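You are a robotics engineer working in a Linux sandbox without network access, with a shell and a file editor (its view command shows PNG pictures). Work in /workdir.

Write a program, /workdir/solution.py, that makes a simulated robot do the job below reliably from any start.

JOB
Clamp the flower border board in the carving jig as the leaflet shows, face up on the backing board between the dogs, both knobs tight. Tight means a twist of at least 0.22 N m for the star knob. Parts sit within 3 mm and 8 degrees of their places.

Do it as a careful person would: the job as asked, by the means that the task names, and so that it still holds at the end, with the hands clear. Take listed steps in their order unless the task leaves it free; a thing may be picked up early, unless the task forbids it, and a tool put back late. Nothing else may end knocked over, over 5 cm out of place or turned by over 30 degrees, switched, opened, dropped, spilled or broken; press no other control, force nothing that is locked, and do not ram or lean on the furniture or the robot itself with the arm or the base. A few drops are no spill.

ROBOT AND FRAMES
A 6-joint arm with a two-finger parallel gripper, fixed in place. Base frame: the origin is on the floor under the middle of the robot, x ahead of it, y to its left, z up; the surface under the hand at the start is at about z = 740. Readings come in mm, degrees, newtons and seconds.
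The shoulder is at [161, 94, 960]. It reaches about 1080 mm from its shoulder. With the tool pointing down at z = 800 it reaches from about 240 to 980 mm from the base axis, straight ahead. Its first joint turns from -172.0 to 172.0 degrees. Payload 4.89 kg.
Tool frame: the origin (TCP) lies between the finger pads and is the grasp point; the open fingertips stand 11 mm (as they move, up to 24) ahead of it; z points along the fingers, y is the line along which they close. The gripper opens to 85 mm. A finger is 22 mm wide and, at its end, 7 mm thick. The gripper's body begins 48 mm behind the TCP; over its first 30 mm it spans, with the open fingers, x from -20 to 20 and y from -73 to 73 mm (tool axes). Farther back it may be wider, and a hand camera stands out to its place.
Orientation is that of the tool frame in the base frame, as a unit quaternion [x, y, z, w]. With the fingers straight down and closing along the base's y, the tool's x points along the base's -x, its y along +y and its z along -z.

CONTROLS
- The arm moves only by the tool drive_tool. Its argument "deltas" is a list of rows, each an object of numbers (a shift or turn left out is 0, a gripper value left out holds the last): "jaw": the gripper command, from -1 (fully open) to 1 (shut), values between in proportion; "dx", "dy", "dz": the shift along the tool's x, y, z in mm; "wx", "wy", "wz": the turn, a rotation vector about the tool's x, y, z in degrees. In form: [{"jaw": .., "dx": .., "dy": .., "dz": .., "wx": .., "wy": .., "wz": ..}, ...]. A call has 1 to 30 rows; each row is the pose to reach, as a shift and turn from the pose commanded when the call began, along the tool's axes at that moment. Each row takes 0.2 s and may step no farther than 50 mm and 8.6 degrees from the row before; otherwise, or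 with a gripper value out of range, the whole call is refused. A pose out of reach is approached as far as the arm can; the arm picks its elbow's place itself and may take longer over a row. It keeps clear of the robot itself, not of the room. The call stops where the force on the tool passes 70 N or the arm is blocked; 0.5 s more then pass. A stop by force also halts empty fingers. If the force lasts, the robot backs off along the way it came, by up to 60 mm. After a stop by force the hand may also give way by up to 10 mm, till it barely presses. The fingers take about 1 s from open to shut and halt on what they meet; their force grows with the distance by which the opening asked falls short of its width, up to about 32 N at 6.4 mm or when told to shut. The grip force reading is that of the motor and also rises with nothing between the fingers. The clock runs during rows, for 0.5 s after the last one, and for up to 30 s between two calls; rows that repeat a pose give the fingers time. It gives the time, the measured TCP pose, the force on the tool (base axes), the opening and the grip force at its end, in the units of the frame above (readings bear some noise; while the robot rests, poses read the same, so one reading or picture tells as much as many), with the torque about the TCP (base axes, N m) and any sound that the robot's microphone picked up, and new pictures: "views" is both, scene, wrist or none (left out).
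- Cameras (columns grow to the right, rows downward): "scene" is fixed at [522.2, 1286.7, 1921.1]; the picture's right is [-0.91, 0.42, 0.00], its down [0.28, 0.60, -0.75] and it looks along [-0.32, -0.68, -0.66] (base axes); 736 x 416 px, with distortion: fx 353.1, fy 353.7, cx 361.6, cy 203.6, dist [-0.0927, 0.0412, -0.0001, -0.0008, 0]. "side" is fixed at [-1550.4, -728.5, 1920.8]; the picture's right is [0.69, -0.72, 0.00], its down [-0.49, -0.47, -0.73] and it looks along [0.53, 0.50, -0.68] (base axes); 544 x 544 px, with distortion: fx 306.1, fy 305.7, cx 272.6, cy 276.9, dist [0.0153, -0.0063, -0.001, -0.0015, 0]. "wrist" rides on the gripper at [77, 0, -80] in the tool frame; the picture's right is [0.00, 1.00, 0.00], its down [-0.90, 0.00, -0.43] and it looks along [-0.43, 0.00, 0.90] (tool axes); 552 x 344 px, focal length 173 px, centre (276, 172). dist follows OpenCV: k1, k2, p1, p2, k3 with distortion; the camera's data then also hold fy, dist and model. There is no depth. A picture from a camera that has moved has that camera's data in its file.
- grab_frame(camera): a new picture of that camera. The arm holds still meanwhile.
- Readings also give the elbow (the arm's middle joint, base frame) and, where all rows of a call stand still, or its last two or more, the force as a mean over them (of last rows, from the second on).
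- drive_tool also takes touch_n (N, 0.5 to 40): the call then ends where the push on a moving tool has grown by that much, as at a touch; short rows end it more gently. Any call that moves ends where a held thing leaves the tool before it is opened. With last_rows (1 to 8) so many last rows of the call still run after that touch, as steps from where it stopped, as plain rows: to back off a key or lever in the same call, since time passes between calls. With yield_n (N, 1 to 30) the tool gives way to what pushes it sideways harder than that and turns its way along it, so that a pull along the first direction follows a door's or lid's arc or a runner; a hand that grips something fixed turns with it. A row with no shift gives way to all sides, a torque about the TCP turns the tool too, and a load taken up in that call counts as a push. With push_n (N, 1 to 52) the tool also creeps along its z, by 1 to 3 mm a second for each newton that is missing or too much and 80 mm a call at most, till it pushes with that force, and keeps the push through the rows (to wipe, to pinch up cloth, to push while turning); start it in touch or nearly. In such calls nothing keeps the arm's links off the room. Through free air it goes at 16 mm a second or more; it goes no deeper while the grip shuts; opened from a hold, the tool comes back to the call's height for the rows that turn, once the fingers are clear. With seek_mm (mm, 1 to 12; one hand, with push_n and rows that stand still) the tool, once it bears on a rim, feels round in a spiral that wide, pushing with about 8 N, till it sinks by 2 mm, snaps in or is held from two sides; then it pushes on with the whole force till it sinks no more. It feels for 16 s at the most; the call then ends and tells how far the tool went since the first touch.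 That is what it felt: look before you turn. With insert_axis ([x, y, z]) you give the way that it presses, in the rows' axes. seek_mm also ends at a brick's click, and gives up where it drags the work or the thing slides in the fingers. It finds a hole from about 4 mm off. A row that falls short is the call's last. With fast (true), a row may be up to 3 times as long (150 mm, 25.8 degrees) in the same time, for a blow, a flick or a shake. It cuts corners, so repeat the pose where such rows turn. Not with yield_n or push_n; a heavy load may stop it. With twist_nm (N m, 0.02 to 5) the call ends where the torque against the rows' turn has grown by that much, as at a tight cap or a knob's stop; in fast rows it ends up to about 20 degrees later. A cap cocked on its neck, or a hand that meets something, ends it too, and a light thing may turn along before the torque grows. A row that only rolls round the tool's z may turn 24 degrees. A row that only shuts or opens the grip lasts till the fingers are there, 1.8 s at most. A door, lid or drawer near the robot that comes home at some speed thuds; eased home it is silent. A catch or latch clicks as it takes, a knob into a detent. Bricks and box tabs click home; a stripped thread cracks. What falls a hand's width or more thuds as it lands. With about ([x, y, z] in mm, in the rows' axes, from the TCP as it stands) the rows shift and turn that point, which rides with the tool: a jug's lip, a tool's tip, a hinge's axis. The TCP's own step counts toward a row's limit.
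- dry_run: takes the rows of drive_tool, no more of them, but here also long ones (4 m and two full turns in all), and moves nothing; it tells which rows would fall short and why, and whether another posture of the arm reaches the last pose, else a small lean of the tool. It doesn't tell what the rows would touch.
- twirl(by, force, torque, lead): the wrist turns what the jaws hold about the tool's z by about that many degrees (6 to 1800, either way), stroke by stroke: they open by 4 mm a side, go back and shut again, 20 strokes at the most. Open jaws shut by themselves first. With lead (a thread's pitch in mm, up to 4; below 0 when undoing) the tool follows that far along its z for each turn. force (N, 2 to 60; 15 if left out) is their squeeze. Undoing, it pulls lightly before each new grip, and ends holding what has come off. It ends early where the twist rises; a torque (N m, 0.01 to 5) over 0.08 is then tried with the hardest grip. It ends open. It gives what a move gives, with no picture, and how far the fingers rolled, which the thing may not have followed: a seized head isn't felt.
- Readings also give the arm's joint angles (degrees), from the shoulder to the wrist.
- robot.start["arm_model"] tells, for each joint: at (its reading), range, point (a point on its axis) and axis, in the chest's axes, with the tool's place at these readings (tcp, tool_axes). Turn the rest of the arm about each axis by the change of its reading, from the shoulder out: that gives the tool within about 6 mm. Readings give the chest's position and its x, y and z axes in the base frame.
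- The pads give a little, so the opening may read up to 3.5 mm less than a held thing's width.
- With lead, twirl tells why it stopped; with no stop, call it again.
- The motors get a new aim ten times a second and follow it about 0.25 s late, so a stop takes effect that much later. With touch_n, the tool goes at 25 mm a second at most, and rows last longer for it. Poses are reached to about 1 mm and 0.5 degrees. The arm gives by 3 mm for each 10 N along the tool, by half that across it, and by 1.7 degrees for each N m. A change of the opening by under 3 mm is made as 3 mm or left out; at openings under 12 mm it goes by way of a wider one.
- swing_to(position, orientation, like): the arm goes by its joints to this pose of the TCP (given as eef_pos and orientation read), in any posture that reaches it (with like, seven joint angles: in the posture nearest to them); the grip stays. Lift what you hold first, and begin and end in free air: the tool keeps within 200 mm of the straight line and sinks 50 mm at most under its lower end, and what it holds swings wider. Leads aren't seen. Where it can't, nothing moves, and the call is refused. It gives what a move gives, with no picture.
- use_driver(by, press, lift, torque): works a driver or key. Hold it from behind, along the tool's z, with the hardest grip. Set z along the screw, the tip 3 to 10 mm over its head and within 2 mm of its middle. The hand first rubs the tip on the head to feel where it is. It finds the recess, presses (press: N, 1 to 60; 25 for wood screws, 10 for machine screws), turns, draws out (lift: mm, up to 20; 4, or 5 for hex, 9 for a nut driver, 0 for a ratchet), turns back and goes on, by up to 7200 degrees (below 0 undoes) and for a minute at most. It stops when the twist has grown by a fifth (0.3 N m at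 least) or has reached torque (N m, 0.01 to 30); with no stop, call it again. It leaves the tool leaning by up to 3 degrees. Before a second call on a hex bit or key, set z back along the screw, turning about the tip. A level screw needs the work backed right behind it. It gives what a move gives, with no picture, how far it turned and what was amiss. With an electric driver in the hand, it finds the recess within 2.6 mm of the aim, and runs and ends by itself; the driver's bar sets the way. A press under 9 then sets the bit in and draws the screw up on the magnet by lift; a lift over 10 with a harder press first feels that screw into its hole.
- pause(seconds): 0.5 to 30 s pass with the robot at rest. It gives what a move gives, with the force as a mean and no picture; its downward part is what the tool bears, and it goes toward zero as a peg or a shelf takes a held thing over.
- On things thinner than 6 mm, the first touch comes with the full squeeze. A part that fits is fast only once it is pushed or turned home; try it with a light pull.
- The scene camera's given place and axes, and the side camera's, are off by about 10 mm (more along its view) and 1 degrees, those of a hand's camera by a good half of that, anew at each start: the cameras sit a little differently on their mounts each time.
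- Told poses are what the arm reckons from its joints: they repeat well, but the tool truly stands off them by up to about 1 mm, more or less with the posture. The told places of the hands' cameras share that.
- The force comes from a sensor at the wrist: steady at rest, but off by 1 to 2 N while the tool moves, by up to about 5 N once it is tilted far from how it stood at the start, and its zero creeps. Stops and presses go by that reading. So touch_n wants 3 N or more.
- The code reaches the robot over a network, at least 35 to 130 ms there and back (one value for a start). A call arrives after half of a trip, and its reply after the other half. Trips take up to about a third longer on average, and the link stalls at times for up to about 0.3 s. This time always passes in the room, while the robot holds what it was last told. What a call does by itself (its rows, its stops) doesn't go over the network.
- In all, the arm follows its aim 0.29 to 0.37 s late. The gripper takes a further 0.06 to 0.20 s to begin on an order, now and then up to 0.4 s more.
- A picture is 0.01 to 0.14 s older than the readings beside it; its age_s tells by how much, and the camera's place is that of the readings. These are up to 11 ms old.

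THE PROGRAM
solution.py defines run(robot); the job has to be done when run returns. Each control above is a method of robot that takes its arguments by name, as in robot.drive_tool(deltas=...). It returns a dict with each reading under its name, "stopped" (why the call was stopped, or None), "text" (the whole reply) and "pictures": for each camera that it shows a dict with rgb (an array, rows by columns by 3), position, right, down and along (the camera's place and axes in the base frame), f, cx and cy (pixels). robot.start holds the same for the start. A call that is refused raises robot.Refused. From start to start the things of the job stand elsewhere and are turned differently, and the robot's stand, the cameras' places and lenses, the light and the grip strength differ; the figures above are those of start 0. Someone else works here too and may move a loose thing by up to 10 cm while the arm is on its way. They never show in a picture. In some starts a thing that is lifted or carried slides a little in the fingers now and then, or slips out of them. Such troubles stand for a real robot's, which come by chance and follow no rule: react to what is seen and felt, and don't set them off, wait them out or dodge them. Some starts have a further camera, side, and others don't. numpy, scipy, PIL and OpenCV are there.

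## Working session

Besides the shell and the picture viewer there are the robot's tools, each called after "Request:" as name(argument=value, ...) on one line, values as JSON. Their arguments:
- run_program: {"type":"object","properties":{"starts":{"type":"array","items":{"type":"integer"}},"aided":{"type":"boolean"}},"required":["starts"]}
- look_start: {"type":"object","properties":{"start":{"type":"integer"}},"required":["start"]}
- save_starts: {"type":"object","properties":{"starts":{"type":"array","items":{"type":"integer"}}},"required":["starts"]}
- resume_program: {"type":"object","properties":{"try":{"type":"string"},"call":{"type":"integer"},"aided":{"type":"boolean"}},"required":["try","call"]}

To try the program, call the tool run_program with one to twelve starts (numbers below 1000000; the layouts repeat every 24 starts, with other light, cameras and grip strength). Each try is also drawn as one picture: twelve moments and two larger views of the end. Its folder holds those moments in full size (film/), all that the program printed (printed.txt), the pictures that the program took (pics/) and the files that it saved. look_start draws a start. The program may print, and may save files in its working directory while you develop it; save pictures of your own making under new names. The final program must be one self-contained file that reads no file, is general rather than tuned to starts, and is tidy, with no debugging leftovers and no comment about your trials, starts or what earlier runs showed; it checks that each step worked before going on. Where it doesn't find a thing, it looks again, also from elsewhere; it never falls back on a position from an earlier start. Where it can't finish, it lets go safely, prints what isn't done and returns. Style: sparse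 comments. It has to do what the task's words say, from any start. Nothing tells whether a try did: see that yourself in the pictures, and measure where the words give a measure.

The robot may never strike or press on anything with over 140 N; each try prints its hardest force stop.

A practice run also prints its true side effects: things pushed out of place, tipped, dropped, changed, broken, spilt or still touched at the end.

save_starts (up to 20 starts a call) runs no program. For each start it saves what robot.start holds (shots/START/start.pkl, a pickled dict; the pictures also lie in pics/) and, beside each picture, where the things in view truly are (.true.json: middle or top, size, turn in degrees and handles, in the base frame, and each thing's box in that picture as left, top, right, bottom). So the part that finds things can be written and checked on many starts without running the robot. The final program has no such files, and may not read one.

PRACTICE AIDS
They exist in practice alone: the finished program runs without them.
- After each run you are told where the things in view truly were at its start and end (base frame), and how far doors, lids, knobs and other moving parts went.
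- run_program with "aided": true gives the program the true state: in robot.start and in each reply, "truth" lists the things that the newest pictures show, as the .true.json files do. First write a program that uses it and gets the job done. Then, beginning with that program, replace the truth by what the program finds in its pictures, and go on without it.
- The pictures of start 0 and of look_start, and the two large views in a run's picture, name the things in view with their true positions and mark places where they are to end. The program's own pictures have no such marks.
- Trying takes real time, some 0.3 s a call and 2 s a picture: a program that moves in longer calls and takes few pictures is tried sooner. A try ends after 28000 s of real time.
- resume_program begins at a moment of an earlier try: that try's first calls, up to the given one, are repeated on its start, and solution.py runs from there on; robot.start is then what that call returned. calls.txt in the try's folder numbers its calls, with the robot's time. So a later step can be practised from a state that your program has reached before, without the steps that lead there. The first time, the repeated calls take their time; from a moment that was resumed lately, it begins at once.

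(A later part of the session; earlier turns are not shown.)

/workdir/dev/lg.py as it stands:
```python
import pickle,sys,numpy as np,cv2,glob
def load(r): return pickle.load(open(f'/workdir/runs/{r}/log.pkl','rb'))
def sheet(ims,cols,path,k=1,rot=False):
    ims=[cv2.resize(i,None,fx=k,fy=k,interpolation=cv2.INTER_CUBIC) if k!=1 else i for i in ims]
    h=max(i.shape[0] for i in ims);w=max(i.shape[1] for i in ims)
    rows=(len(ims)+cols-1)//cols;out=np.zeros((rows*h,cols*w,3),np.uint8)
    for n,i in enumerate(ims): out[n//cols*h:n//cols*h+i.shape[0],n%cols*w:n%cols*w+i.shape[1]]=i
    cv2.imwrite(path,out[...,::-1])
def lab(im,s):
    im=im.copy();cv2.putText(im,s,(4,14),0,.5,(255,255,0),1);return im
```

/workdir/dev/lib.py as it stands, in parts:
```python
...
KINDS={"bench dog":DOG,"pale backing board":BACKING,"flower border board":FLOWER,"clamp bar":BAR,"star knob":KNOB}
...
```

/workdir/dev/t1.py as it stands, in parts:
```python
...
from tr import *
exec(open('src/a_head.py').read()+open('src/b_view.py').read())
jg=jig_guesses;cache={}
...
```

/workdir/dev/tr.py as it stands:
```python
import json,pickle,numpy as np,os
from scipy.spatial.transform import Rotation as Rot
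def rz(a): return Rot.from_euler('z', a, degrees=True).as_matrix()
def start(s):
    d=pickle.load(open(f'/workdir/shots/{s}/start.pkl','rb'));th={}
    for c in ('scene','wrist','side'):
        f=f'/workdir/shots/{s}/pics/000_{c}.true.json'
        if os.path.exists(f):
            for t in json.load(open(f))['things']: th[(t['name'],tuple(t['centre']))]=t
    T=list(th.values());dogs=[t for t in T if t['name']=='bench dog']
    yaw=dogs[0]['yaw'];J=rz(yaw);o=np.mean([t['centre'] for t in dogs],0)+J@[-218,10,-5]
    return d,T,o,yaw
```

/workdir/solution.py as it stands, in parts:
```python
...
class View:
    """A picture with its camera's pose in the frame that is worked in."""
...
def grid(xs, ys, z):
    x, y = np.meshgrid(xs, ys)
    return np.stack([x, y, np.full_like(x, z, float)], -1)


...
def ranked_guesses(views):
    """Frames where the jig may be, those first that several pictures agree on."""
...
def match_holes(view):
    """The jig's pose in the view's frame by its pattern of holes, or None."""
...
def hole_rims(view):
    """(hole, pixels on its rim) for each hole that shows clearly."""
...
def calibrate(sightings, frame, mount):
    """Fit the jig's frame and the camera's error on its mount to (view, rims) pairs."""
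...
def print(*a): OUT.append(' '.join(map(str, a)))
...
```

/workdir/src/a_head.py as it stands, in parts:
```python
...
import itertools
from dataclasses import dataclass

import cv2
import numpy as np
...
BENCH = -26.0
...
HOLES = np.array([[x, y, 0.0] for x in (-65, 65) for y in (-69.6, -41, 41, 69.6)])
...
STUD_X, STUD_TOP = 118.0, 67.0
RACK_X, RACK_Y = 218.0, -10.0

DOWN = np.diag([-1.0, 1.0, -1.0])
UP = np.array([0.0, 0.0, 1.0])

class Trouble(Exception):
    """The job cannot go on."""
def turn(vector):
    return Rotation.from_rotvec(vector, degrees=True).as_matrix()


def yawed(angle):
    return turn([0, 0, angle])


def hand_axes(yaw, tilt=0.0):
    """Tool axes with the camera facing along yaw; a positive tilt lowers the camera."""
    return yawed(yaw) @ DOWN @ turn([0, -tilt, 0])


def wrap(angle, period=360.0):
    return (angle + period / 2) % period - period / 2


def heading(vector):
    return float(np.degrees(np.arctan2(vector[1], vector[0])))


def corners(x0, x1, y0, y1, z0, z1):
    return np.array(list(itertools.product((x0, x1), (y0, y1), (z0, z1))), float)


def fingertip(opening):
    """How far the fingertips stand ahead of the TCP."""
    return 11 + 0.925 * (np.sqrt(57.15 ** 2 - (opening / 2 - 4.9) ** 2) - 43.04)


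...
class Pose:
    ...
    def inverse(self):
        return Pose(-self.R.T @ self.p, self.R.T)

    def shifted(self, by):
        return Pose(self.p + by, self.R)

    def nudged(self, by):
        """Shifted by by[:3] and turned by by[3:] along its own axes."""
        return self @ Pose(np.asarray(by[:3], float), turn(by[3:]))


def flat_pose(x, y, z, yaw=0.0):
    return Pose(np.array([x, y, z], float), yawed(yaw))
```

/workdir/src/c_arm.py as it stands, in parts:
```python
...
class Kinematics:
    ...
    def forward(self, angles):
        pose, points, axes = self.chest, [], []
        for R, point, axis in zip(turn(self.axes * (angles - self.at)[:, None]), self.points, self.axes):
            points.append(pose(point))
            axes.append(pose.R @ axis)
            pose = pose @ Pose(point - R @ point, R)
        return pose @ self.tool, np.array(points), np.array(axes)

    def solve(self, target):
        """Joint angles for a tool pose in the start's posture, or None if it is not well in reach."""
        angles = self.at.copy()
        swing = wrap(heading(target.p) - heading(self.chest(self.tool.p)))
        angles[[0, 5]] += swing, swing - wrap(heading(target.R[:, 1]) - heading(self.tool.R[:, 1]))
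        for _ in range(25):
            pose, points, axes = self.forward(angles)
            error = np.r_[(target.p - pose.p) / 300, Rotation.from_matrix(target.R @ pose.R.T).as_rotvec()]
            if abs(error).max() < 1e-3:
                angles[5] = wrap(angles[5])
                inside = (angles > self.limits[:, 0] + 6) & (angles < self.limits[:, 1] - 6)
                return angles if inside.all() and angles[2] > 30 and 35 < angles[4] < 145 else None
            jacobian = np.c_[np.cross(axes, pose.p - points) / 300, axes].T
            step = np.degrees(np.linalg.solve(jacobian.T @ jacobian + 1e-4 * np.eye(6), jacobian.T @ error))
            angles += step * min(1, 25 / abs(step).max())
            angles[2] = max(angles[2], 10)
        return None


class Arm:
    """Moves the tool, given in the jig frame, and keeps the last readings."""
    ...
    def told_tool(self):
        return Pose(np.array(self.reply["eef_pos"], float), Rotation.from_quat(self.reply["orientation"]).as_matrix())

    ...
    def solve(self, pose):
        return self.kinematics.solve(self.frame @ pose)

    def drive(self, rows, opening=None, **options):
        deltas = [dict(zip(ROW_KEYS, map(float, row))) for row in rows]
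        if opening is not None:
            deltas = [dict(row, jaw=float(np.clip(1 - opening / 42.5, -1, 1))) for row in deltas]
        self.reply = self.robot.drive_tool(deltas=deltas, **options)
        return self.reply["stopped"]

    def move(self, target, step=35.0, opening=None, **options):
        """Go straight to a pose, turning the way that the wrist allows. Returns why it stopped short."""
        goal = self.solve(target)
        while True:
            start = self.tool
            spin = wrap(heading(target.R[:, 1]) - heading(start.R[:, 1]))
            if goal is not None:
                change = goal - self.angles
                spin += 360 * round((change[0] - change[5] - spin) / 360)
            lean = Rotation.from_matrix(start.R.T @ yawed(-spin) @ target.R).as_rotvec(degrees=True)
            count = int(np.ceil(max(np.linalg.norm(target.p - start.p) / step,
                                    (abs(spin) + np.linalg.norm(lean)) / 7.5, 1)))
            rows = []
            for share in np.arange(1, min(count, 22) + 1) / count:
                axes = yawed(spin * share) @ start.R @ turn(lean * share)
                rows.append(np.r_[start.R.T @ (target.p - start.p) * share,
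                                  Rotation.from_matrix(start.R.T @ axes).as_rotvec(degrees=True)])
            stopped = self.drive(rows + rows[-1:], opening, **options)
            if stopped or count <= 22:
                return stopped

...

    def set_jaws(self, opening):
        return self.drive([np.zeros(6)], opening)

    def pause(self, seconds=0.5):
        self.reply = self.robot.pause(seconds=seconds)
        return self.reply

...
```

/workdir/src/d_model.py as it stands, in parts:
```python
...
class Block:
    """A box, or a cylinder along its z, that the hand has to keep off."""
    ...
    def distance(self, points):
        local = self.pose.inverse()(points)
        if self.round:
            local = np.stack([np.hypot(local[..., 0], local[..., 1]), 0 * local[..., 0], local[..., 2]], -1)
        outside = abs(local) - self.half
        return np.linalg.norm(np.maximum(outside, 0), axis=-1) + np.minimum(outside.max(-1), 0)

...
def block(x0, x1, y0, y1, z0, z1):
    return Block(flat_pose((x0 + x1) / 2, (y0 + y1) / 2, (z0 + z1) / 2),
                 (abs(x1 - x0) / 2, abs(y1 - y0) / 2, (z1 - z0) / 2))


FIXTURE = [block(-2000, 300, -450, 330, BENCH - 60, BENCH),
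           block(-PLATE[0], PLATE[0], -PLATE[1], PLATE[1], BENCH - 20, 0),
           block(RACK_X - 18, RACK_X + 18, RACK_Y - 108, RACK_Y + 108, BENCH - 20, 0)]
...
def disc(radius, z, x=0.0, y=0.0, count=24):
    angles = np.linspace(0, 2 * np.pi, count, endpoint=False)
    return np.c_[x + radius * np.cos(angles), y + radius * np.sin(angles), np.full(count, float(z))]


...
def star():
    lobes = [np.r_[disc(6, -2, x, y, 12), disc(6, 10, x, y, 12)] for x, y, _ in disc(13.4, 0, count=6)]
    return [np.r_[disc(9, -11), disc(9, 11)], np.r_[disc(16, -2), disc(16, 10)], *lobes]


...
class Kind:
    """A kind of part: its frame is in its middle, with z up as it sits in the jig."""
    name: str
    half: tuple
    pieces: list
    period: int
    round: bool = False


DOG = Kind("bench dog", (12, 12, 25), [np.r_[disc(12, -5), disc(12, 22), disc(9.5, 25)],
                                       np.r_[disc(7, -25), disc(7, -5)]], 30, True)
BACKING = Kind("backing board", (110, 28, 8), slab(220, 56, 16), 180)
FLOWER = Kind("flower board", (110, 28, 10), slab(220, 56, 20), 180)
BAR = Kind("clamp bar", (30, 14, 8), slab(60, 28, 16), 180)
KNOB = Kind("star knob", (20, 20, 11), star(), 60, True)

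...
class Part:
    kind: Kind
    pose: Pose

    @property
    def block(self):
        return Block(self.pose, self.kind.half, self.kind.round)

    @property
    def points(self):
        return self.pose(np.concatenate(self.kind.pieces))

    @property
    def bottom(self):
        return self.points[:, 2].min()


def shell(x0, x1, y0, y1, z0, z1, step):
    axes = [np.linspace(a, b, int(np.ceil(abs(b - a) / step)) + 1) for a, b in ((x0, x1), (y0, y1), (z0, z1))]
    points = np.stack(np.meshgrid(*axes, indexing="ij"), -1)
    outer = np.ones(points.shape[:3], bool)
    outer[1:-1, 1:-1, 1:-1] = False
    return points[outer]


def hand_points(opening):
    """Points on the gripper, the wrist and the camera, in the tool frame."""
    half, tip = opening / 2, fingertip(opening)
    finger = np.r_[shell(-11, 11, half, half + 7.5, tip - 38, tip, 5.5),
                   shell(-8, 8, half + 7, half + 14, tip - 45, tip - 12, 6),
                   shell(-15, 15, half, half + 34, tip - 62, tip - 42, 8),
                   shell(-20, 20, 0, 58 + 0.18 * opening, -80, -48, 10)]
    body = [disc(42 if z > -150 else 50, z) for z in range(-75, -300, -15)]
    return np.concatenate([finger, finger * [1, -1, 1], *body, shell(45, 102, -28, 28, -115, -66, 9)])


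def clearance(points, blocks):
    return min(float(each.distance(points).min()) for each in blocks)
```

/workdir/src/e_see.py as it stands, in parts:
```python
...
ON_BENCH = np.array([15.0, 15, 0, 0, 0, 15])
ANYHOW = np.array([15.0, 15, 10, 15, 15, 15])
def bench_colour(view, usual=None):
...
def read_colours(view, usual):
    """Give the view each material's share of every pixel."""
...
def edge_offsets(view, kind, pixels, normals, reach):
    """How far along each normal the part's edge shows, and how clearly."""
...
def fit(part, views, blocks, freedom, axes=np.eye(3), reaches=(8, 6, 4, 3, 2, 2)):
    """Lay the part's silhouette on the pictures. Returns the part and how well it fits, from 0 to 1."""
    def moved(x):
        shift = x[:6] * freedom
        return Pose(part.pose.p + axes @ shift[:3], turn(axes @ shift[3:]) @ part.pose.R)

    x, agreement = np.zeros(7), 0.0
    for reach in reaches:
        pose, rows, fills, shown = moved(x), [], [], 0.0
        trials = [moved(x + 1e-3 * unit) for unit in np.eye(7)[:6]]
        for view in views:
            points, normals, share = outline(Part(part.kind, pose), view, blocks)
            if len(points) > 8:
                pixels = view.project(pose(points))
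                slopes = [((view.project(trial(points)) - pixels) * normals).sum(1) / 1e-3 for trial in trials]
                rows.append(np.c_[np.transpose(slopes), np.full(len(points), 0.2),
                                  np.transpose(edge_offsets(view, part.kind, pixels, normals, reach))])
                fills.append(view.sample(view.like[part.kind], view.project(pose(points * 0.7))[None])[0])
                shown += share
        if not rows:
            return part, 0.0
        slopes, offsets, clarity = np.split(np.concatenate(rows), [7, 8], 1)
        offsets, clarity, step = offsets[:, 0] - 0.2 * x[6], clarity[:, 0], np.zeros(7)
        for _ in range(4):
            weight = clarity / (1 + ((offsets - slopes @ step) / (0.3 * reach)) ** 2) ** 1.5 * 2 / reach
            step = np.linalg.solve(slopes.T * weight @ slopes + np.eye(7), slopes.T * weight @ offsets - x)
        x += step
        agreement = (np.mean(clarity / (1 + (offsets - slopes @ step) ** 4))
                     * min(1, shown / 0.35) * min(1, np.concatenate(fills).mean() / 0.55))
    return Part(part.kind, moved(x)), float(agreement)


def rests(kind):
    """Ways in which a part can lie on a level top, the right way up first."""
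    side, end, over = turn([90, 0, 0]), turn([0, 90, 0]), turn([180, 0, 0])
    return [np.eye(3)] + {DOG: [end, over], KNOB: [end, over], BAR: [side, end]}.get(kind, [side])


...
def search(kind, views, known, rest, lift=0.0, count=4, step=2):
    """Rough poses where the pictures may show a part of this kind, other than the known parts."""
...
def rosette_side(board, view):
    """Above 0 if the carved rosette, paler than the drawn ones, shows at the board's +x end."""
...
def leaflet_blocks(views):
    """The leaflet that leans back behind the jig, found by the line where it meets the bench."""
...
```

```bash
cd /workdir && python - <<'E'
s=open('src/a_head.py').read()
s=s.replace("from dataclasses import dataclass\n","from dataclasses import dataclass\nfrom functools import lru_cache\n")
s=s.replace('''    def nudged(self, by):''','''    def raised(self, by):
        return self.shifted(UP * by)

    def nudged(self, by):''')
s=s.replace('''def corners(''','''def rotation_between(first, second):
    return Rotation.from_matrix(first.T @ second).as_rotvec(degrees=True)


def corners(''')
open('src/a_head.py','w').write(s)

s=open('src/c_arm.py').read()
s=s.replace("35 < angles[4] < 145","25 < angles[4] < 155")
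a=s.index('    def move(self'); b=s.index('    def set_jaws')
s=s[:a]+'''    def path(self, start, target, step=35.0):
        """Poses along the straight line to a target, turning the way that the wrist allows."""
        spin = wrap(heading(target.R[:, 1]) - heading(start.R[:, 1]))
        goal = self.solve(target)
        if goal is not None:
            change = goal - self.angles
            spin += 360 * round((change[0] - change[5] - spin) / 360)
        lean = rotation_between(start.R, yawed(-spin) @ target.R)
        count = np.ceil(max(np.linalg.norm(target.p - start.p) / step, (abs(spin) + np.linalg.norm(lean)) / 7.5, 1))
        return [Pose(start.p + (target.p - start.p) * share, yawed(spin * share) @ start.R @ turn(lean * share))
                for share in np.arange(1, count + 1) / count]

    def move(self, target, step=35.0, opening=None, **options):
        """Go straight to a pose. Returns whether the tool got there without a stop."""
        poses = self.path(self.tool, target, step)
        for first in range(0, len(poses), 22):
            start, stretch = self.tool, poses[first:first + 22]
            rows = [np.r_[start.inverse()(pose.p), rotation_between(start.R, pose.R)] for pose in stretch]
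            if self.drive(rows + rows[-1:], opening, **options) or np.linalg.norm(self.tool.p - stretch[-1].p) > 10:
                return False
        return True

    def feel_in(self):
        """Press lightly downwards and feel round for the hole or the stud."""
        self.drive([np.zeros(6)] * 3, push_n=10, seek_mm=4, insert_axis=(self.tool.R.T @ -UP).tolist())

    def twirl(self):
        """Run a knob down its thread. Returns whether the twist rose."""
        self.reply = self.robot.twirl(by=1800, force=20, torque=0.25, lead=PITCH)
        return bool(self.reply["stopped"])

    def twist(self, readings):
        """Mean torque about the vertical, positive against a clockwise turn."""
        return float(np.mean([self.pause()["ft_torque"][2] for _ in range(readings)]))

'''+s[b:]
s=s.replace('''    def drive(self, rows''','''    def wrist_points(self, pose):
        """Points in the forearm and the wrist with the tool at a pose, or None if it is out of reach."""
        angles = self.solve(pose)
        if angles is None:
            return None
        joints = np.r_[self.frame.inverse()(self.kinematics.forward(angles)[1][2:5]), pose([[0, 0, -242]])]
        return np.linspace(joints[:-1], joints[1:], 5).reshape(-1, 3)

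    def drive(self, rows''')
open('src/c_arm.py','w').write(s)

s=open('src/a_head.py').read()
s=s.replace("RACK_X, RACK_Y = 218.0, -10.0\n","RACK_X, RACK_Y = 218.0, -10.0\nPITCH = 1.25\nTIGHT = 0.36\n")
open('src/a_head.py','w').write(s)

s=open('src/d_model.py').read()
s=s.replace('''    period: int
    round: bool = False
''','''    period: int
    grip_height: float = 0.0
    round: bool = False
''').replace("30, True)","30, 10, True)").replace("star(), 60, True)","star(), 60, 4, True)")
s=s.replace('''    @property
    def bottom(self):''','''    @property
    def surface(self):
        x, y, z = self.kind.half
        return self.points if self.kind.round else self.pose(shell(-x, x, -y, y, -z, z, 8))

    @property
    def bottom(self):''')
s=s.replace("def hand_points","@lru_cache\ndef hand_points")
s=s.replace('''    return min(float(each.distance(points).min()) for each in blocks)
''','''    return min((float(each.distance(points).min()) for each in blocks), default=np.inf)


def is_clear(points, blocks, margin):
    return all(each.distance(points).min() > margin for each in blocks)


@dataclass
class Grasp:
    held: Pose
    width: float
    opening: float

    def tool(self, pose):
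        """The tool's pose with the held part at a pose."""
        return pose @ self.held.inverse()


def closing_lines(kind):
    """(line in the part's frame, width across it, cost) for each way to close the jaws on a part."""
    if kind is DOG:
        return [(line, 24, 0) for line in disc(1, 0, count=12)]
    if kind is KNOB:
        return [(line, 40, 30) if index % 2 else (line, 34.4, 0) for index, line in enumerate(disc(1, 0, count=12))]
    return [(sign * line, 2 * half, 30 * (1 - line[1])) for line, half in zip(np.eye(3), kind.half)
            for sign in (1, -1) if half < 35]


def grasps(part):
    """Grasps on a part as it lies, the plain and firm ones first."""
    options = []
    for line, width, cost in closing_lines(part.kind):
        y = part.pose.R @ line
        if abs(y[2]) > 0.55:
            continue
        z = (y * y[2] - UP) / np.sqrt(1 - y[2] ** 2)
        plumb = np.c_[np.cross(y, z), y, z]
        cost += 60 * abs(y[2]) + abs(wrap(heading(plumb[:, 0]) - 90)) / 16
        for tilt in (0, -12, 12, -20, 20, -28, 30, -40, -50, -60):
            axes = plumb @ turn([0, -tilt, 0])
            reach = 10 * np.cos(np.radians(tilt)) + 11 * abs(np.sin(np.radians(tilt)))
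            tcp = part.pose([0, 0, part.kind.grip_height]) - z * reach - axes[:, 2] * (fingertip(width) - 10)
            for depth, aside, gap in itertools.product((8, 6.5, 5, 2), (0, 5, -5), (16, 8)):
                tool = Pose(tcp + z * depth + plumb[:, 0] * aside, axes)
                options.append((cost + abs(tilt) + 0.6 * (8 - depth) ** 2 + 6 * abs(aside) + 2 * (16 - gap),
                                Grasp(tool.inverse() @ part.pose, width, width + gap)))
    return [grasp for _, grasp in sorted(options, key=lambda option: option[0])]
''')
open('src/d_model.py','w').write(s)

s=open('src/e_see.py').read()
s=s.replace('''        shift = x[:6] * freedom
        return Pose(part.pose.p + axes @ shift[:3], turn(axes @ shift[3:]) @ part.pose.R)
''','''        shift, spin = (x[:6] * freedom).reshape(2, 3) @ axes.T
        if part.kind is DOG:
            spin -= part.pose.R[:, 2] * (part.pose.R[:, 2] @ spin)
        return Pose(part.pose.p + shift, turn(spin) @ part.pose.R)
''')
s=s.replace('''                rows.append(np.c_[np.transpose(slopes), np.full(len(points), 0.2),
                                  np.transpose(edge_offsets(view, part.kind, pixels, normals, reach))])
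''','''                rows.append(np.c_[np.transpose(slopes), np.full(len(points), 0.2),
                                  np.transpose(edge_offsets(view, part.kind, pixels, normals, reach))])
                says.append(1 / np.maximum((normals @ normals.T > 0.7).sum(1), 10))
''').replace("pose, rows, fills, shown = moved(x), [], [], 0.0","pose, rows, says, fills, shown = moved(x), [], [], [], 0.0")
s=s.replace("np.mean(clarity / (1 + (offsets - slopes @ step) ** 4))","np.average(clarity / (1 + (offsets - slopes @ step) ** 4), weights=np.concatenate(says))")
s=s.replace("KNOB: [end, over]","KNOB: [turn([0, 48, 0]), end, over]")
s+='''

def sightings(kind, views, known, blocks):
    """(fit, part) for what may be a part of this kind, lying or leaning in any way, the best first."""
    found = []
    for rest, lift in itertools.product(rests(kind), (0, 14, 30)):
        for guess in search(kind, views, known, rest, lift, 3):
            lying, merit = fit(guess, views, blocks, ON_BENCH)
            leaning, other = fit(lying, views, blocks, ANYHOW, reaches=(6, 4, 3, 2, 2))
            found += [(merit - 0.15 * (lift > 0), lying), (other - 0.12, leaning)]
    return sorted(found, key=lambda sighting: -sighting[0])
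'''
open('src/e_see.py','w').write(s)
E
cat > src/f_job.py <<'E'


# ---------------------------------------------------------------- the job

STEPS = ([Part(DOG, flat_pose(x, y, 5)) for y in (41, -41) for x in (-65, 65)]
         + [Part(BACKING, flat_pose(0, 0, 8)), Part(FLOWER, flat_pose(0, 0, 26))]
         + [Part(kind, flat_pose(x, 0, z)) for kind, z in ((BAR, 44), (KNOB, 70)) for x in (STUD_X, -STUD_X)])
DOG_HOLES = [flat_pose(RACK_X, RACK_Y + y, 5) for y in (81, 27, -27, -81)] + [flat_pose(x, y, 5) for x, y, _ in HOLES]

# Views as x, y, z, yaw and tilt of the tool.
JIG_VIEWS = [(0, 0, 280, -90, -10), (0, -60, 280, -90, -20), (-90, 40, 280, -90, -10), (90, 40, 280, -90, -10)]
HOLE_VIEWS = [(0, -40, 150, -90, 0), (0, 0, 125, 0, 0), (0, 0, 125, 70, 0), (0, -30, 125, -90, 28),
              (0, 0, 125, 180, 0), (0, 20, 170, -90, -25)]
BENCH_VIEWS = [(40, 20, 230, -90, -15), (-250, 20, 230, -90, -15)]
FURTHER_VIEWS = [(-380, -40, 210, -180, -15), (-80, -70, 210, -180, -15), (-40, -70, 210, 0, -15),
                 (200, -70, 170, 0, -15)]


class Job:
    def __init__(self, robot):
        self.arm = Arm(robot)
        self.bench = None
        self.leaflet = []
        self.placed, self.loose = [], []
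        self.tightened = 0
        self.load, self.grasp = None, None

    def blocks(self, without=None):
        return FIXTURE + self.leaflet + [part.block for part in self.placed + self.loose if part is not without]

    def missing(self, kind):
        return sum(step.kind is kind for step in STEPS) - sum(part.kind is kind for part in self.placed + self.loose)

    @property
    def holding(self):
        return self.load is not None and abs(self.arm.opening - self.grasp.width) < 7

    # Moving about

    def cross(self, target, opening=None):
        """Go to the target, or to a pose right over it, as high as it takes to pass everything."""
        arm, blocks = self.arm, self.blocks()
        start, body = arm.tool, hand_points(round(max(arm.opening, opening or 0)))
        if self.load:
            body = np.r_[body, Part(self.load, self.grasp.held).surface]
        for height in np.arange(target.p[2], max(target.p[2], 260) + 1, 12):
            begin, end = start.raised(max(height - start.p[2], 0)), target.raised(height - target.p[2])
            if all(is_clear(pose(body), blocks, 14) for pose in [begin] + arm.path(begin, end, 20)[::-1]):
                break
        return (begin.p[2] < start.p[2] + 1 or arm.move(begin, 25)) and arm.move(end, opening=opening)

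    def go(self, target, opening=None):
        return self.cross(target, opening) and (self.arm.tool.p[2] < target.p[2] + 3 or self.arm.move(target))

    def has_room(self, tool, blocks, openings, margin=2.4):
        if not all(is_clear(tool(hand_points(opening)), blocks, margin) for opening in openings):
            return False
        wrist = self.arm.wrist_points(tool)
        return wrist is not None and is_clear(wrist, blocks, 65)

    def view_from(self, x, y, z, yaw, tilt):
        """Bring the camera to about this view, nearer to the robot if need be. Returns whether it is there."""
        robot = self.arm.frame.inverse()([0, 0, 0]) * [1, 1, 0]
        for nearer in (0, 20, 40, 70, 100):
            pose = Pose([x, y, z] + robot / np.linalg.norm(robot) * nearer, hand_axes(yaw, tilt))
            if self.has_room(pose, self.blocks(), [85], 20):
                return self.go(pose, 85)
        return False

    def look(self):
        view = self.arm.look()
        if self.bench is None:
            self.bench = bench_colour(view)
        return read_colours(view, self.bench)

    def looks(self, places):
        return [self.look() for place in places if self.view_from(*place)]

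    def close_looks(self, spot):
        """Pictures of a spot from three sides."""
        views = []
        for yaw in (-90, -10, -170, 60, 120):
            if len(views) < 3:
                views += self.looks([(*(spot + yawed(yaw) @ [15, 0, 105]), yaw, 0)])
        return views

    # Finding things

    def find_jig(self):
        arm = self.arm
        home = arm.told_tool
        views = [View(picture, home if name == "wrist" else None) for name, picture in arm.reply["pictures"].items()]
        for bearing in (0, 50, -50, None):
            for guess in ranked_guesses(views)[:3]:
                arm.frame = guess
                for place in JIG_VIEWS:
                    jig = self.view_from(*place) and match_holes(arm.look())
                    if jig:
                        arm.frame = guess @ jig
                        return
            if bearing is not None:
                arm.frame = flat_pose(0, 0, 0)
                arm.move(Pose(yawed(bearing) @ [600, 0, home.p[2]], hand_axes(bearing + 180, -15)))
                views = [arm.look()]
        raise Trouble("the carving jig was not found")

    def measure_jig(self):
        """Fix the jig's frame and the camera's seat by looking at the dog holes from all sides."""
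        arm, seen = self.arm, []
        for count, place in enumerate(HOLE_VIEWS * 2, 1):
            if self.view_from(*place):
                view = arm.look()
                rims = hole_rims(view)
                if len(rims) >= 4:
                    seen.append((view, rims))
                    frame, mount, error = calibrate(seen, arm.frame, arm.mount)
                    if error < 0.6 and np.linalg.norm(frame.p - arm.frame.p) < 30:
                        arm.frame, arm.mount = frame, mount
                    else:
                        seen.pop()
            if count >= len(HOLE_VIEWS) and len(seen) >= 5:
                return
        raise Trouble("the dog holes could not be measured")

    def is_new(self, part):
        return all(other.block.distance(part.pose.p) > 2 for other in self.placed + self.loose)

    def note(self, part, views):
        if part.kind is FLOWER and sum(rosette_side(part, view) for view in views) < 0:
            part = Part(FLOWER, part.pose.nudged([0, 0, 0, 0, 0, 180]))
        self.loose.append(part)

    def note_upright(self, views):
        for kind in (FLOWER, BACKING, BAR, KNOB, DOG):
            if self.missing(kind):
                guesses = ([Part(DOG, pose) for pose in DOG_HOLES] if kind is DOG
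                           else search(kind, views, self.placed + self.loose, np.eye(3), count=6))
                fits = [fit(guess, views, self.blocks()[1:], ON_BENCH) for guess in guesses if self.is_new(guess)]
                for part, merit in sorted(fits, key=lambda each: -each[1]):
                    if merit > 0.72 and self.missing(kind) and self.is_new(part):
                        self.note(part, views)

    def note_fallen(self, kind, views):
        tried = []
        for merit, rough in sightings(kind, views, self.placed + self.loose, self.blocks()[1:]):
            if merit < 0.25 or len(tried) == 4 or not self.missing(kind):
                return
            if self.is_new(rough) and all(np.linalg.norm(rough.pose.p - spot) > 30 + kind.half[0] / 2 for spot in tried):
                tried.append(rough.pose.p)
                close = self.close_looks(rough.pose.p)
                for merit, part in sightings(kind, close, self.placed + self.loose, self.blocks()[1:]):
                    if merit > 0.55 and np.linalg.norm(part.pose.p - rough.pose.p) < 40 + kind.half[0] and self.is_new(part):
                        self.note(part, close)
                        break

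    def survey(self, fallen=None):
        """Look for all parts that are not yet in place; one kind may be known to have fallen."""
        views = self.looks(BENCH_VIEWS)
        self.leaflet = leaflet_blocks(views) or self.leaflet
        self.loose = []
        self.note_upright(views)
        kinds = (FLOWER, BACKING, BAR, KNOB, DOG)
        if any(map(self.missing, kinds)):
            views += self.looks(FURTHER_VIEWS)
            self.note_upright(views)
            for kind in filter(self.missing, kinds):
                self.note_fallen(kind, views)

    # Planning

    def reachable(self, grasp, goals, blocks):
        """The first of the goals at which the hand has room to let go."""
        for goal in goals:
            tool = grasp.tool(goal)
            if (tool.R[2, 2] < -0.45 and abs(tool.R[2, 1]) < 0.55 and self.has_room(tool, blocks, [grasp.width + 10])
                    and self.has_room(tool.raised(70), blocks, [])):
                return goal
        return None

    def plan(self, part, goals):
        """A grasp on the part and the goal that it can be taken to, or None."""
        blocks = self.blocks(part)
        others = [other.block for other in self.loose if other is not part]
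        goals = [goal for goal in goals if is_clear(Part(part.kind, goal).surface, others, 0)]
        goals.sort(key=lambda goal: np.linalg.norm(rotation_between(part.pose.R, goal.R)))
        for grasp in grasps(part):
            tool = grasp.tool(part.pose)
            if (any(grasp.tool(goal).R[2, 2] < -0.45 for goal in goals)
                    and self.has_room(tool, blocks, [grasp.width, grasp.opening])
                    and is_clear(tool(hand_points(grasp.opening)), [part.block], 0.5)
                    and self.has_room(tool.raised(70), blocks, [])):
                goal = self.reachable(grasp, goals, blocks)
                if goal:
                    return grasp, goal
        return None

    def bench_places(self, part, rest):
        """Poses on the freest patches of the bench where a part can be put down to be gripped anew."""
        blocks = self.blocks(part)[1:]
        spots = grid(np.arange(-380, 101, 40), np.arange(-40, 161, 40), BENCH).reshape(-1, 3)
        spot = max(spots, key=lambda spot: clearance(spot, blocks))
        height = -Part(part.kind, Pose(np.zeros(3), rest)).bottom
        poses = [Pose(spot + UP * height, yawed(yaw) @ rest) for yaw in range(0, 360, 45)]
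        return [pose for pose in poses if is_clear(Part(part.kind, pose).surface, blocks, 10)]

    def choose(self, step):
        """A loose part, a grasp and where to take it: to its place, or to the bench for a better grip."""
        turns = [0] if step.kind is FLOWER else range(0, 360, step.kind.period)
        goals = [step.pose.nudged([0, 0, 0, 0, 0, yaw]) for yaw in turns]
        if step.kind in (BACKING, BAR):
            goals += [goal.nudged([0, 0, 0, 180, 0, 0]) for goal in goals]
        parts = sorted((part for part in self.loose if part.kind is step.kind),
                       key=lambda part: np.linalg.norm(part.pose.p - step.pose.p))
        for part in parts:
            plan = self.plan(part, goals)
            if plan:
                return part, *plan, True
        for part, rest in itertools.product(parts, rests(step.kind)):
            self.loose.remove(part)
            useful = [pose for pose in self.bench_places(part, rest) if self.plan(Part(part.kind, pose), goals)]
            self.loose.append(part)
            plan = useful and self.plan(part, useful)
            if plan:
                return part, *plan, False
        return None

    # Handling

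    def reach_for(self, part, grasp):
        """Bring the open fingers round a part, looking on the way whether it still lies there."""
        for height in (85, 30):
            target = grasp.tool(part.pose).raised(height)
            if not (self.go(target, grasp.opening) if height > 30 else self.arm.move(target)):
                return False
            seen, merit = fit(part, [self.look()], self.blocks(part)[1:], ON_BENCH)
            part.pose = seen.pose
            if merit < 0.6 or not self.has_room(grasp.tool(part.pose), self.blocks(part), [grasp.opening], 0.5):
                return False
        if np.linalg.norm(grasp.tool(part.pose).p[:2] - self.arm.tool.p[:2]) > 3:
            self.arm.move(grasp.tool(part.pose).raised(30))
        return self.arm.move(grasp.tool(part.pose), 5, touch_n=8)

    def pick(self, part, grasp):
        arm = self.arm
        if self.reach_for(part, grasp):
            arm.set_jaws(0)
            place = arm.tool.inverse()(part.pose.p)
            place[1] = grasp.held.p[1]
            self.load, self.grasp = part.kind, Grasp(Pose(place, grasp.held.R), grasp.width, grasp.opening)
            if self.holding and arm.move(arm.tool.raised(25), 8) and self.holding:
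                self.loose.remove(part)
                return True
        return False

    def check_grip(self):
        """Look how the load sits in the fingers, and allow for it if it has slid."""
        view, held = self.look(), self.grasp.held
        freedom = np.array([2 * (self.load.half[0] < 50), 0.5, 3, 0, 3, 1])
        seen, merit = fit(Part(self.load, view.tool @ held), [view], [], freedom, view.tool.R, (8, 6, 4, 3, 2, 2))
        now = view.tool.inverse() @ seen.pose
        now.p[1] = held.p[1]
        if merit > 0.7 and (np.linalg.norm(now.p - held.p) > 1.8 or np.linalg.norm(rotation_between(held.R, now.R)) > 4):
            self.grasp.held = now

    def lower(self, goal, fitted):
        """Carry the load to a pose and lower it till it bears. Returns whether it sits there."""
        arm = self.arm
        if not self.cross(self.grasp.tool(goal).raised(40)):
            return False
        self.check_grip()
        target = self.grasp.tool(goal)
        if np.linalg.norm(target.p[:2] - arm.tool.p[:2]) > 1.5:
            arm.move(target.raised(arm.tool.p[2] - target.p[2]))
        if self.holding:
            arm.move(target.raised(-6), 5, touch_n=6)
        if self.holding and fitted and arm.tool.p[2] > target.p[2] + 2.5:
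            arm.feel_in()
        return self.holding and abs(arm.tool.p[2] - target.p[2]) < (3 if fitted else 8)

    def let_go(self):
        """Open the fingers and draw them up."""
        arm = self.arm
        if self.load:
            arm.set_jaws(max(arm.opening, self.grasp.width) + 10)
        self.load = None
        arm.move(arm.tool.raised(75), 25)

    def put_aside(self):
        """Lay a load that is still in the hand on the bench."""
        if self.holding:
            part = Part(self.load, self.arm.tool @ self.grasp.held)
            for rest in rests(self.load):
                goal = self.reachable(self.grasp, self.bench_places(part, rest), self.blocks())
                if goal and self.lower(goal, False):
                    break
            else:
                if self.holding:
                    self.arm.move(self.arm.tool.raised(-200), 5, touch_n=6)
        self.let_go()

    def seen_in_place(self, kind, goal):
        """The part as it is seen at its goal, or None."""
        part, views = Part(kind, goal), [self.look()]
        for _ in range(2):
            seen, merit = fit(part, views, self.blocks()[1:], ON_BENCH)
            near = np.linalg.norm(seen.pose.p - goal.p) < (2.0 if kind.half[0] > 50 else 3.0)
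            square = kind.round or np.linalg.norm(rotation_between(goal.R, seen.pose.R)) < 5
            right_way = kind is not FLOWER or sum(rosette_side(seen, view) for view in views) > 0.1
            if merit > 0.65 and near and square and right_way:
                return seen
            if len(views) == 1:
                views += self.close_looks(goal.p)
        return None

    def put_in(self, step):
        for _ in range(10):
            choice = self.choose(step)
            if choice:
                part, grasp, goal, final = choice
                if not self.pick(part, grasp):
                    self.let_go()
                elif any(self.holding and self.lower(goal, final) for _ in range(3)):
                    self.let_go()
                    seen = final and self.seen_in_place(step.kind, goal)
                    if seen:
                        self.placed.append(seen if step.kind is KNOB else Part(step.kind, goal))
                        return
                else:
                    self.put_aside()
            self.survey()
        raise Trouble(f"a {step.kind.name} could not be put in")

    def tighten(self, knob):
        arm, blocks = self.arm, self.blocks(knob)
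        tools = [grasp.tool(knob.pose) for grasp in grasps(knob)[:6]]
        tool = min((tool for tool in tools if tool.R[2, 2] < -0.999), key=lambda tool: np.linalg.norm(rotation_between(arm.tool.R, tool.R)))
        if not (self.go(tool.raised(35), 50) and arm.move(tool, 5, touch_n=8)):
            raise Trouble("a star knob could not be reached")
        if not any(arm.twirl() for _ in range(4)):
            raise Trouble("a star knob turns without drawing down")
        if arm.angles[5] > 90:
            arm.move(arm.tool.nudged([0, 0, 0, 0, 0, -120]))
        idle = arm.twist(3)
        arm.set_jaws(0)
        for _ in range(16):
            arm.drive([[0, 0, 0, 0, 0, 4]] * 2)
            if arm.twist(5) - idle > 0.8 * TIGHT and arm.twist(16) - idle > TIGHT:
                self.tightened += 1
                break
        sunk = tool.p[2] - arm.tool.p[2]
        arm.set_jaws(50)
        self.let_go()
        knob.pose = knob.pose.raised(-sunk)
        if self.tightened < sum(part.kind is KNOB for part in self.placed):
            raise Trouble("a star knob does not get tight")

    def work(self):
        self.find_jig()
        self.measure_jig()
        self.survey()
        for step in STEPS:
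            self.put_in(step)
            if step.kind is KNOB:
                self.tighten(self.placed[-1])
        self.view_from(*BENCH_VIEWS[0])

    def undone(self):
        return ([f"putting in a {step.kind.name}" for step in STEPS[len(self.placed):]]
                + ["tightening a star knob"] * (2 - self.tightened))


def run(robot):
    job = Job(robot)
    try:
        job.work()
        print("The flower border board is clamped and both knobs are tight.")
    except (Trouble, robot.Refused) as trouble:
        print(f"Stopped: {trouble}. Not done: {', '.join(job.undone())}.")
        job.put_aside()
E
cat > dev/wrap.py <<'E'


import pickle, time, traceback
OUT = []; LOG = []
def say(*a): OUT.append(' '.join(map(str, a)))
class Guard(BaseException): pass
class Rec:
    def __init__(s, robot):
        s.robot = robot; s.start = robot.start; s.Refused = robot.Refused; s.truth = None; s.n = 0
    def __getattr__(s, k):
        f = getattr(s.robot, k)
        def g(**kw):
            s.n += 1
            if s.n > 1100: raise Guard('too many calls')
            r = f(**kw)
            if k == 'grab_frame': s.truth = r.get('truth'); s.pic = r['pictures'][kw['camera']]
            ex = [l[:110] for l in r['text'].split('\n') if not l.startswith(('t:','eef','orien','ft_','gripper_w','grasp_f','joint','elbow','chest','mean f','taken')) and 'changed by as much' not in l and 'it sank and bears' not in l]
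            if ex: say('      >', s.n, k, r.get('t'), ex)
            return r
        return g
def short(x):
    if isinstance(x, Part): return f"{x.kind.name}{x.pose.p.round(1).tolist()}y{heading(x.pose.R[:,0]):.0f}t{np.degrees(np.arccos(np.clip(x.pose.R[2,2],-1,1))):.0f}"
    if isinstance(x, Pose): return f"P{x.p.round(1).tolist()}"
    if isinstance(x, Grasp): return f"G{x.held.p.round(1).tolist()}w{x.width}/{x.opening}"
    if isinstance(x, Kind): return x.name
    if isinstance(x, float): return '%.2f' % x
    if isinstance(x, (tuple, list)): return '(' + ' '.join(map(short, x)) + ')' if len(x) < 12 and not (x and isinstance(x[0], View)) else '..'
    if isinstance(x, np.ndarray): return str(x.round(1).tolist())
    return str(x)
JOB = []; TAG = ['']
def trace(cls, name, extra=lambda s: ''):
    f = getattr(cls, name)
    def g(s, *a, **k):
        old = TAG[0]; TAG[0] = name; t = time.process_time(); pre = short(a)
        try: r = f(s, *a, **k)
        finally: TAG[0] = old
        arm = JOB[0].arm
        say(f"{arm.robot.n} t{arm.reply['t']:.0f} L{len(LOG)} {name}", pre, '=', short(r), extra(s), 'cpu%.0f' % (time.process_time() - t) if time.process_time() - t > 3 else '')
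        return r
    setattr(cls, name, g)
for n in ('find_jig', 'choose', 'reach_for', 'put_aside', 'seen_in_place', 'note_fallen'): trace(Job, n)
trace(Job, 'measure_jig', lambda s: short((s.arm.frame, heading(s.arm.frame.R[:, 0]), s.arm.mount)))
trace(Job, 'survey', lambda s: short(s.loose))
trace(Job, 'pick', lambda s: f'w{s.arm.opening} tilt{np.degrees(np.arcsin(s.arm.tool.R[2,0])):.0f}')
trace(Job, 'check_grip', lambda s: short(s.grasp))
trace(Job, 'lower', lambda s: f'w{s.arm.opening} at{short(s.arm.tool @ s.grasp.held)} tilt{np.degrees(np.arcsin(s.arm.tool.R[2,0])):.0f}')
trace(Job, 'tighten', lambda s: short(s.placed[-1]))
trace(Arm, 'twirl', lambda s: f"{s.reply.get('fingers rolled')} z{s.tool.p[2]:.1f} j{s.angles[5]:.0f} F{s.reply['ft_force']}")
trace(Arm, 'twist')
_look = Arm.look
def look(arm):
    v = _look(arm); j = JOB[0]
    LOG.append(dict(tag=TAG[0], pic=arm.robot.pic, tool=(arm.told_tool.p, arm.told_tool.R), opening=arm.opening, truth=arm.robot.truth, frame=(arm.frame.p, arm.frame.R), mount=arm.mount, t=arm.reply['t'], n=arm.robot.n, bench=j.bench,
                    known=[(p.kind.name, p.pose.p, p.pose.R, p in j.placed) for p in j.placed + j.loose], load=j.load and (j.load.name, j.grasp.held.p, j.grasp.held.R)))
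    return v
Arm.look = look
_fit = fit
def fit(part, views, *a, **k):
    r = _fit(part, views, *a, **k)
    if TAG[0] in ('reach_for', 'check_grip', 'seen_in_place'):
        say('    fit', TAG[0], 'q%.2f' % r[1], (r[0].pose.p - part.pose.p).round(1).tolist(), rotation_between(part.pose.R, r[0].pose.R).round(1).tolist())
    return r
_init = Job.__init__
def init(s, robot): _init(s, robot); JOB[:] = [s]
Job.__init__ = init
_run = run
def run(robot):
    del OUT[:], LOG[:]
    try: _run(Rec(robot))
    except BaseException: say(traceback.format_exc()); print('CRASH', traceback.format_exc()[-300:])
    finally: pickle.dump(LOG, open('log.pkl', 'wb')); open('out.txt', 'w').write('\n'.join(OUT) + '\n')
E
cat > mk.sh <<'E'
cd /workdir; cat src/[a-f]_*.py > final.py; if [ "$1" = final ]; then cp final.py solution.py; else cat final.py dev/wrap.py > solution.py; fi; python -c "import solution"
E
sh mk.sh; cd dev; sed -i 's/\[a-e\]/[a-f]/' lib.py; python t2.py hover,low,placed | cut -c1-150; python t6.py | grep -v leaflet | cut -c1-220
```

```text
('backing board', 'hover') 17 mean [ 0.12 -0.08  0.05  0.97  0.01] sd [0.47 0.41 0.31] max [0.97 0.92 0.52] minq 0.51
('backing board', 'low') 16 mean [-0.07  0.03  0.08  0.99  0.01] sd [0.4  0.41 0.31] max [0.79 0.75 0.54] minq 0.94
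('backing board', 'placed') 10 mean [ 0.03  0.16 -0.01  0.99  0.01] sd [0.53 0.35 0.25] max [1.07 0.61 0.44] minq 0.99
('bench dog', 'hover') 103 mean [0.61 0.07 0.   0.97 0.01] sd [0.45 0.48 0.  ] max [1.47 1.8  0.  ] minq 0.88
('bench dog', 'low') 103 mean [0.44 0.08 0.   0.94 0.01] sd [0.45 0.47 0.  ] max [1.31 1.83 0.  ] minq 0.84
('bench dog', 'placed') 102 mean [0.64 0.1  0.   0.96 0.01] sd [0.51 0.54 0.  ] max [1.55 1.72 0.  ] minq 0.85
('clamp bar', 'hover') 15 mean [0.01 0.19 0.05 0.91 0.01] sd [0.45 0.69 0.28] max [0.84 1.61 0.51] minq 0.87
('clamp bar', 'low') 14 mean [-0.2   0.28 -0.01  0.95  0.01] sd [0.45 0.71 0.26] max [1.09 1.83 0.4 ] minq 0.87
('clamp bar', 'placed') 12 mean [0.41 0.17 0.1  0.9  0.01] sd [0.79 0.22 0.17] max [1.55 0.49 0.42] minq 0.85
('flower board', 'hover') 11 mean [-0.35  0.29  0.1   1.    0.01] sd [0.59 0.38 0.33] max [1.63 0.78 0.57] minq 0.99
('flower board', 'low') 10 mean [-0.29  0.37  0.1   0.99  0.01] sd [0.52 0.42 0.33] max [1.21 0.88 0.56] minq 0.91
('flower board', 'placed') 6 mean [-0.36  0.12  0.25  0.99  0.01] sd [0.63 0.48 0.33] max [1.6  0.74 0.63] minq 0.98
('star knob', 'hover') 33 mean [ 0.46 -0.11  0.57  0.92  0.01] sd [0.54 0.49 0.74] max [1.26 1.34 2.26] minq 0.74
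('star knob', 'low') 32 mean [ 0.5  -0.07  0.05  0.92  0.01] sd [0.56 0.48 0.52] max [1.72 1.21 1.26] minq 0.81
('star knob', 'placed') 11 mean [-0.07  0.08 -0.01  0.97  0.01] sd [0.6  0.77 0.29] max [1.13 1.47 0.46] minq 0.93
1
011_start8 back: 0.89/1.7/1 [0.38] [0.17] [0.16] flow: 0.93/0.8/1 ros [-0.48 -0.48] [0.25] [0.21] clam: 0.95/0.6/0 0.92/0.7/0 [0.29] [0.25] star: 0.95/0.7/1 0.92/0.5/-1 [0.51] [0.37] benc: [0.17] [0.17] [0.05] 0.8s
012_start1 back: 0.95/1.2/-0 [0.42] [0.26] [0.05] flow: 0.93/1.6/0 ros [-0.52 -0.55] [0.27] [0.27] clam: 0.96/2.3/1 0.94/1.8/1 [0.24] [0.24] star: 0.99/1.2/-1 0.84/1.4/3 [0.35] [0.20] benc: 0.7s
012_start5 back: 0.92/1.3/0 [0.39] [0.24] [0.05] flow: 0.87/0.4/-0 ros [-0.54 -0.5 ] [0.27] [0.24] clam: 0.92/0.2/-0 0.91/1.2/-0 [0.22] [0.19] star: 0.93/0.3/1 0.91/0.5/1 [0.51] [0.27] benc: [0.13] [0.11] [0.09] [0.06] 0
012_start6 back: 0.92/1.1/-0 [0.45] [0.29] [0.09] flow: 0.86/1.3/0 ros [-0.33 -0.41] [0.26] [0.21] clam: 0.93/1.2/0 0.79/0.7/0 [0.43] [0.24] star: 0.94/2.2/-3 0.92/1.4/0 [0.28] [0.19] benc: 0.8s
012_start11 back: 0.96/1.1/0 [0.46] [0.28] flow: 0.82/1.3/-0 ros [-0.51 -0.48] [0.26] [0.23] clam: 0.90/0.8/-1 0.90/0.8/1 [0.29] [0.25] star: 0.95/1.3/0 0.84/1.0/-1 [0.34] [0.33] benc: 0.7s
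012_start19 back: 0.86/0.8/0 [0.34] [0.19] [0.13] flow: 0.85/0.7/0 ros [-0.65 -0.55] [0.33] [0.22] clam: 0.87/0.8/-1 0.87/0.6/0 [0.28] [0.21] star: 1.00/1.1/0 0.80/0.4/-0 [0.56] [0.38] benc: [0.11] [0.04] [0.03] [0.02] 0
012_start2 back: 0.85/1.0/0 [0.35] [0.22] [0.13] flow: 0.92/1.1/0 ros [-0.57 -0.52] [0.30] [0.23] clam: 0.94/1.4/-0 0.89/1.2/0 [0.28] [0.25] star: 0.96/1.9/-1 0.90/0.5/-1 [0.49] [0.28] benc: [0.07] [0.06] 0.8s
012_start3 back: 0.84/0.4/-0 [0.31] [0.18] [0.03] flow: 0.93/0.3/0 ros [-0.63 -0.58] [0.26] [0.25] clam: 0.90/0.8/-0 0.86/0.4/0 [0.30] [0.13] star: 0.94/0.4/-0 0.84/0.6/4 [0.37] [0.20] benc: [0.05] [0.04] 0.8s
012_start4 back: 0.91/0.7/-0 [0.25] [0.20] [0.17] flow: 0.88/0.8/0 ros [-0.54 -0.48] [0.24] [0.23] clam: 0.91/0.5/-1 0.82/1.3/0 [0.38] [0.19] star: 0.95/1.2/1 0.81/0.3/0 [0.42] [0.38] benc: [0.09] [0.05] [0.04] [0.04] 0.
012_start7 back: 0.86/0.9/0 [0.42] [0.24] flow: 0.92/0.7/-0 ros [-0.51 -0.45] [0.29] [0.29] clam: 0.94/0.7/0 0.87/1.2/-0 [0.29] [0.21] star: 0.94/0.5/-1 0.94/1.4/-0 [0.55] [0.32] benc: [0.18] [0.14] [0.09] [0.09] 0.8s
012_start9 back: 0.97/1.3/-0 [0.45] [0.25] flow: 0.87/0.8/0 ros [-0.46 -0.46] [0.34] [0.25] [0.03] clam: 0.97/0.6/-0 0.92/1.1/-0 [0.23] [0.23] star: 0.90/1.4/1 0.85/0.8/-1 [0.42] [0.32] benc: [0.14] [0.10] [0.05] 0.8s
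012_start10 back: 0.98/0.8/0 [0.43] [0.35] [0.06] flow: 0.86/0.5/0 ros [-0.42 -0.5 ] [0.31] [0.23] clam: 0.92/0.8/1 0.83/0.7/-0 [0.37] [0.28] star: 0.94/0.7/-0 0.89/0.4/2 [0.45] [0.37] benc: 0.8s
```

```bash
cd /workdir/dev && cat > t9.py <<'E'
from lib import *
from tr import start
class R: pass
def mk(s):
    d,T,o,yaw=start(s);r=R();r.start=d;j=Job(r);fr=j.arm.frame=flat_pose(*o,yaw)
    j.loose=[Part(KINDS[t['name']],fr.inverse()@flat_pose(*t['centre'],t['yaw']+180*('flower' in t['name']))) for t in T if t['name'] in KINDS]
    for t in T:
        P=fr.inverse()@flat_pose(*t['centre'],t['yaw'])
        if 'leaf' in t['name'] and P.p[0]>-300:
            y=yawed(heading(P.R[:,0])+180);pose=Pose(P.p+y@[0,96,-132],y@turn([35,0,0]));j.leaflet=[Block(pose.nudged([0,-20,165,0,0,0]),(330,20,165))]
    return j
def tl(p): return round(np.degrees(np.arcsin(p.R[2,0])))
def desc(c):
    if c is None: return 'NONE'
    p,g,goal,fin=c;return f"{p.kind.name.split()[0][:2]}{'' if fin else '*'}{tl(g.tool(p.pose))}/{tl(g.tool(goal))}"+(f"x{g.held.p[0]:.0f}" if abs(g.held.p[0])>3 and tl(g.tool(p.pose))==0 else '')+('n' if g.opening-g.width<10 else '')+('w' if g.width in(40,60) else '')
if __name__=='__main__':
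  for s in range(24):
    j=mk(s);out=[];t=time.process_time()
    for st in STEPS:
        c=j.choose(st);out.append(desc(c))
        if c: j.loose.remove(c[0]);j.placed.append(Part(st.kind,c[2]))
    print(s,len(j.leaflet),' '.join(out),'%.1f'%(time.process_time()-t))
E
timeout 550 python t9.py
```

```text
0 0 be0/0 be0/0 be-12/-12 be-12/-12 ba0/0 fl0/0 cl0/0 cl0/0 st0/0 st0/0 0.7
1 0 be0/0 be0/0 be0/0 be0/0 ba0/0 fl0/0 cl0/0 cl0/0 st0/0 st0/0 0.2
2 0 be0/0 be0/0 be0/0 be0/0 ba0/0 NONE cl0/0 cl0/0 st0/0 st0/0 0.6
3 0 be0/0 be0/0 be-12/-12 be-12/-12 ba0/0 fl0/0 cl0/0 cl0/0 st0/0 st0/0 0.7
4 0 be0/0 be0/0 be-12/-12 be-20/-20 ba0/0 fl0/0 cl0/0 cl0/0 st0/0 st0/0 1.1
5 0 be0/0 be0/0 be0/0 be-12/-12 ba0/0 fl0/0 cl0/0 cl0/0 st0/0 st0/0 0.4
6 0 be0/0 be0/0 be0/0 be-12/-12 ba0/0 fl0/0 cl0/0 cl0/0 st0/0 st0/0 0.4
7 1 be0/0 be0/0 be0/0 be0/0 ba0/0 NONE cl0/0 cl0/0 st0/0 st0/0 0.6
8 0 be-12/-12 be0/0 be-12/-12 be-30/-30 ba0/0 fl0/0 cl0/0 cl0/0 st0/0 st0/0 2.0
9 0 be0/0 be0/0 be0/0 be-12/-12 ba0/0 fl0/0 cl0/0 cl0/0 st0/0 st0/0 0.4
10 0 be0/0 be0/0 be0/0 be0/0 ba0/0 fl0/0 cl0/0 cl0/0 st-12/-12n st0/0 0.4
11 0 be0/0 be0/0 be-12/-12 be-12/-12 ba0/0 fl0/0 cl-12/-12 cl0/0 st0/0 st0/0 0.7
12 0 be0/0 be0/0 be0/0 be0/0 ba0/0 fl0/0 cl0/0 cl0/0 st0/0 st0/0 0.3
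13 0 be0/0 be0/0 be0/0 be-12/-12 ba0/0 fl0/0 cl0/0 cl0/0 st0/0 st0/0 0.4
14 0 be0/0 be0/0 be0/0 be0/0 ba0/0 fl0/0 cl0/0 cl0/0 st0/0 st0/0 0.2
15 0 be0/0 be0/0 be0/0 be0/0 ba0/0 fl0/0 cl0/0 cl0/0 st0/0 st0/0 0.3
16 0 be0/0 be0/0 be0/0 be-12/-12 ba0/0 fl0/0 cl0/0 cl0/0 st0/0 st0/0 0.4
17 0 be0/0 be0/0 be0/0 be-12/-12 ba0/0 NONE cl0/0 cl0/0 st-12/-12 st0/0 0.7
18 0 be0/0 be0/0 be0/0 be0/0 ba0/0 fl0/0 cl0/0 cl0/0 st0/0 st0/0 0.2
19 0 be0/0 be0/0 be0/0 be0/0 ba0/0 fl0/0 cl0/0 cl0/0 st0/0w st0/0 0.3
20 0 be0/0 be0/0 be0/0 be0/0 ba0/0 fl0/0 cl0/0 cl0/0 st0/0 st0/0 0.2
21 0 be0/0 be0/0 be0/0 be0/0 ba0/0 fl0/0 cl0/0 cl0/0 st0/0 st0/0 0.2
22 0 be0/0 be0/0 be0/0 be0/0 ba0/0 fl0/0 cl0/0 cl0/0 st0/0 st0/0 0.2
23 0 be0/0 be0/0 be-12/-12 be-20/-20 ba0/0 fl0/0 cl0/0 cl0/0 st0/0 st0/0 0.9
```

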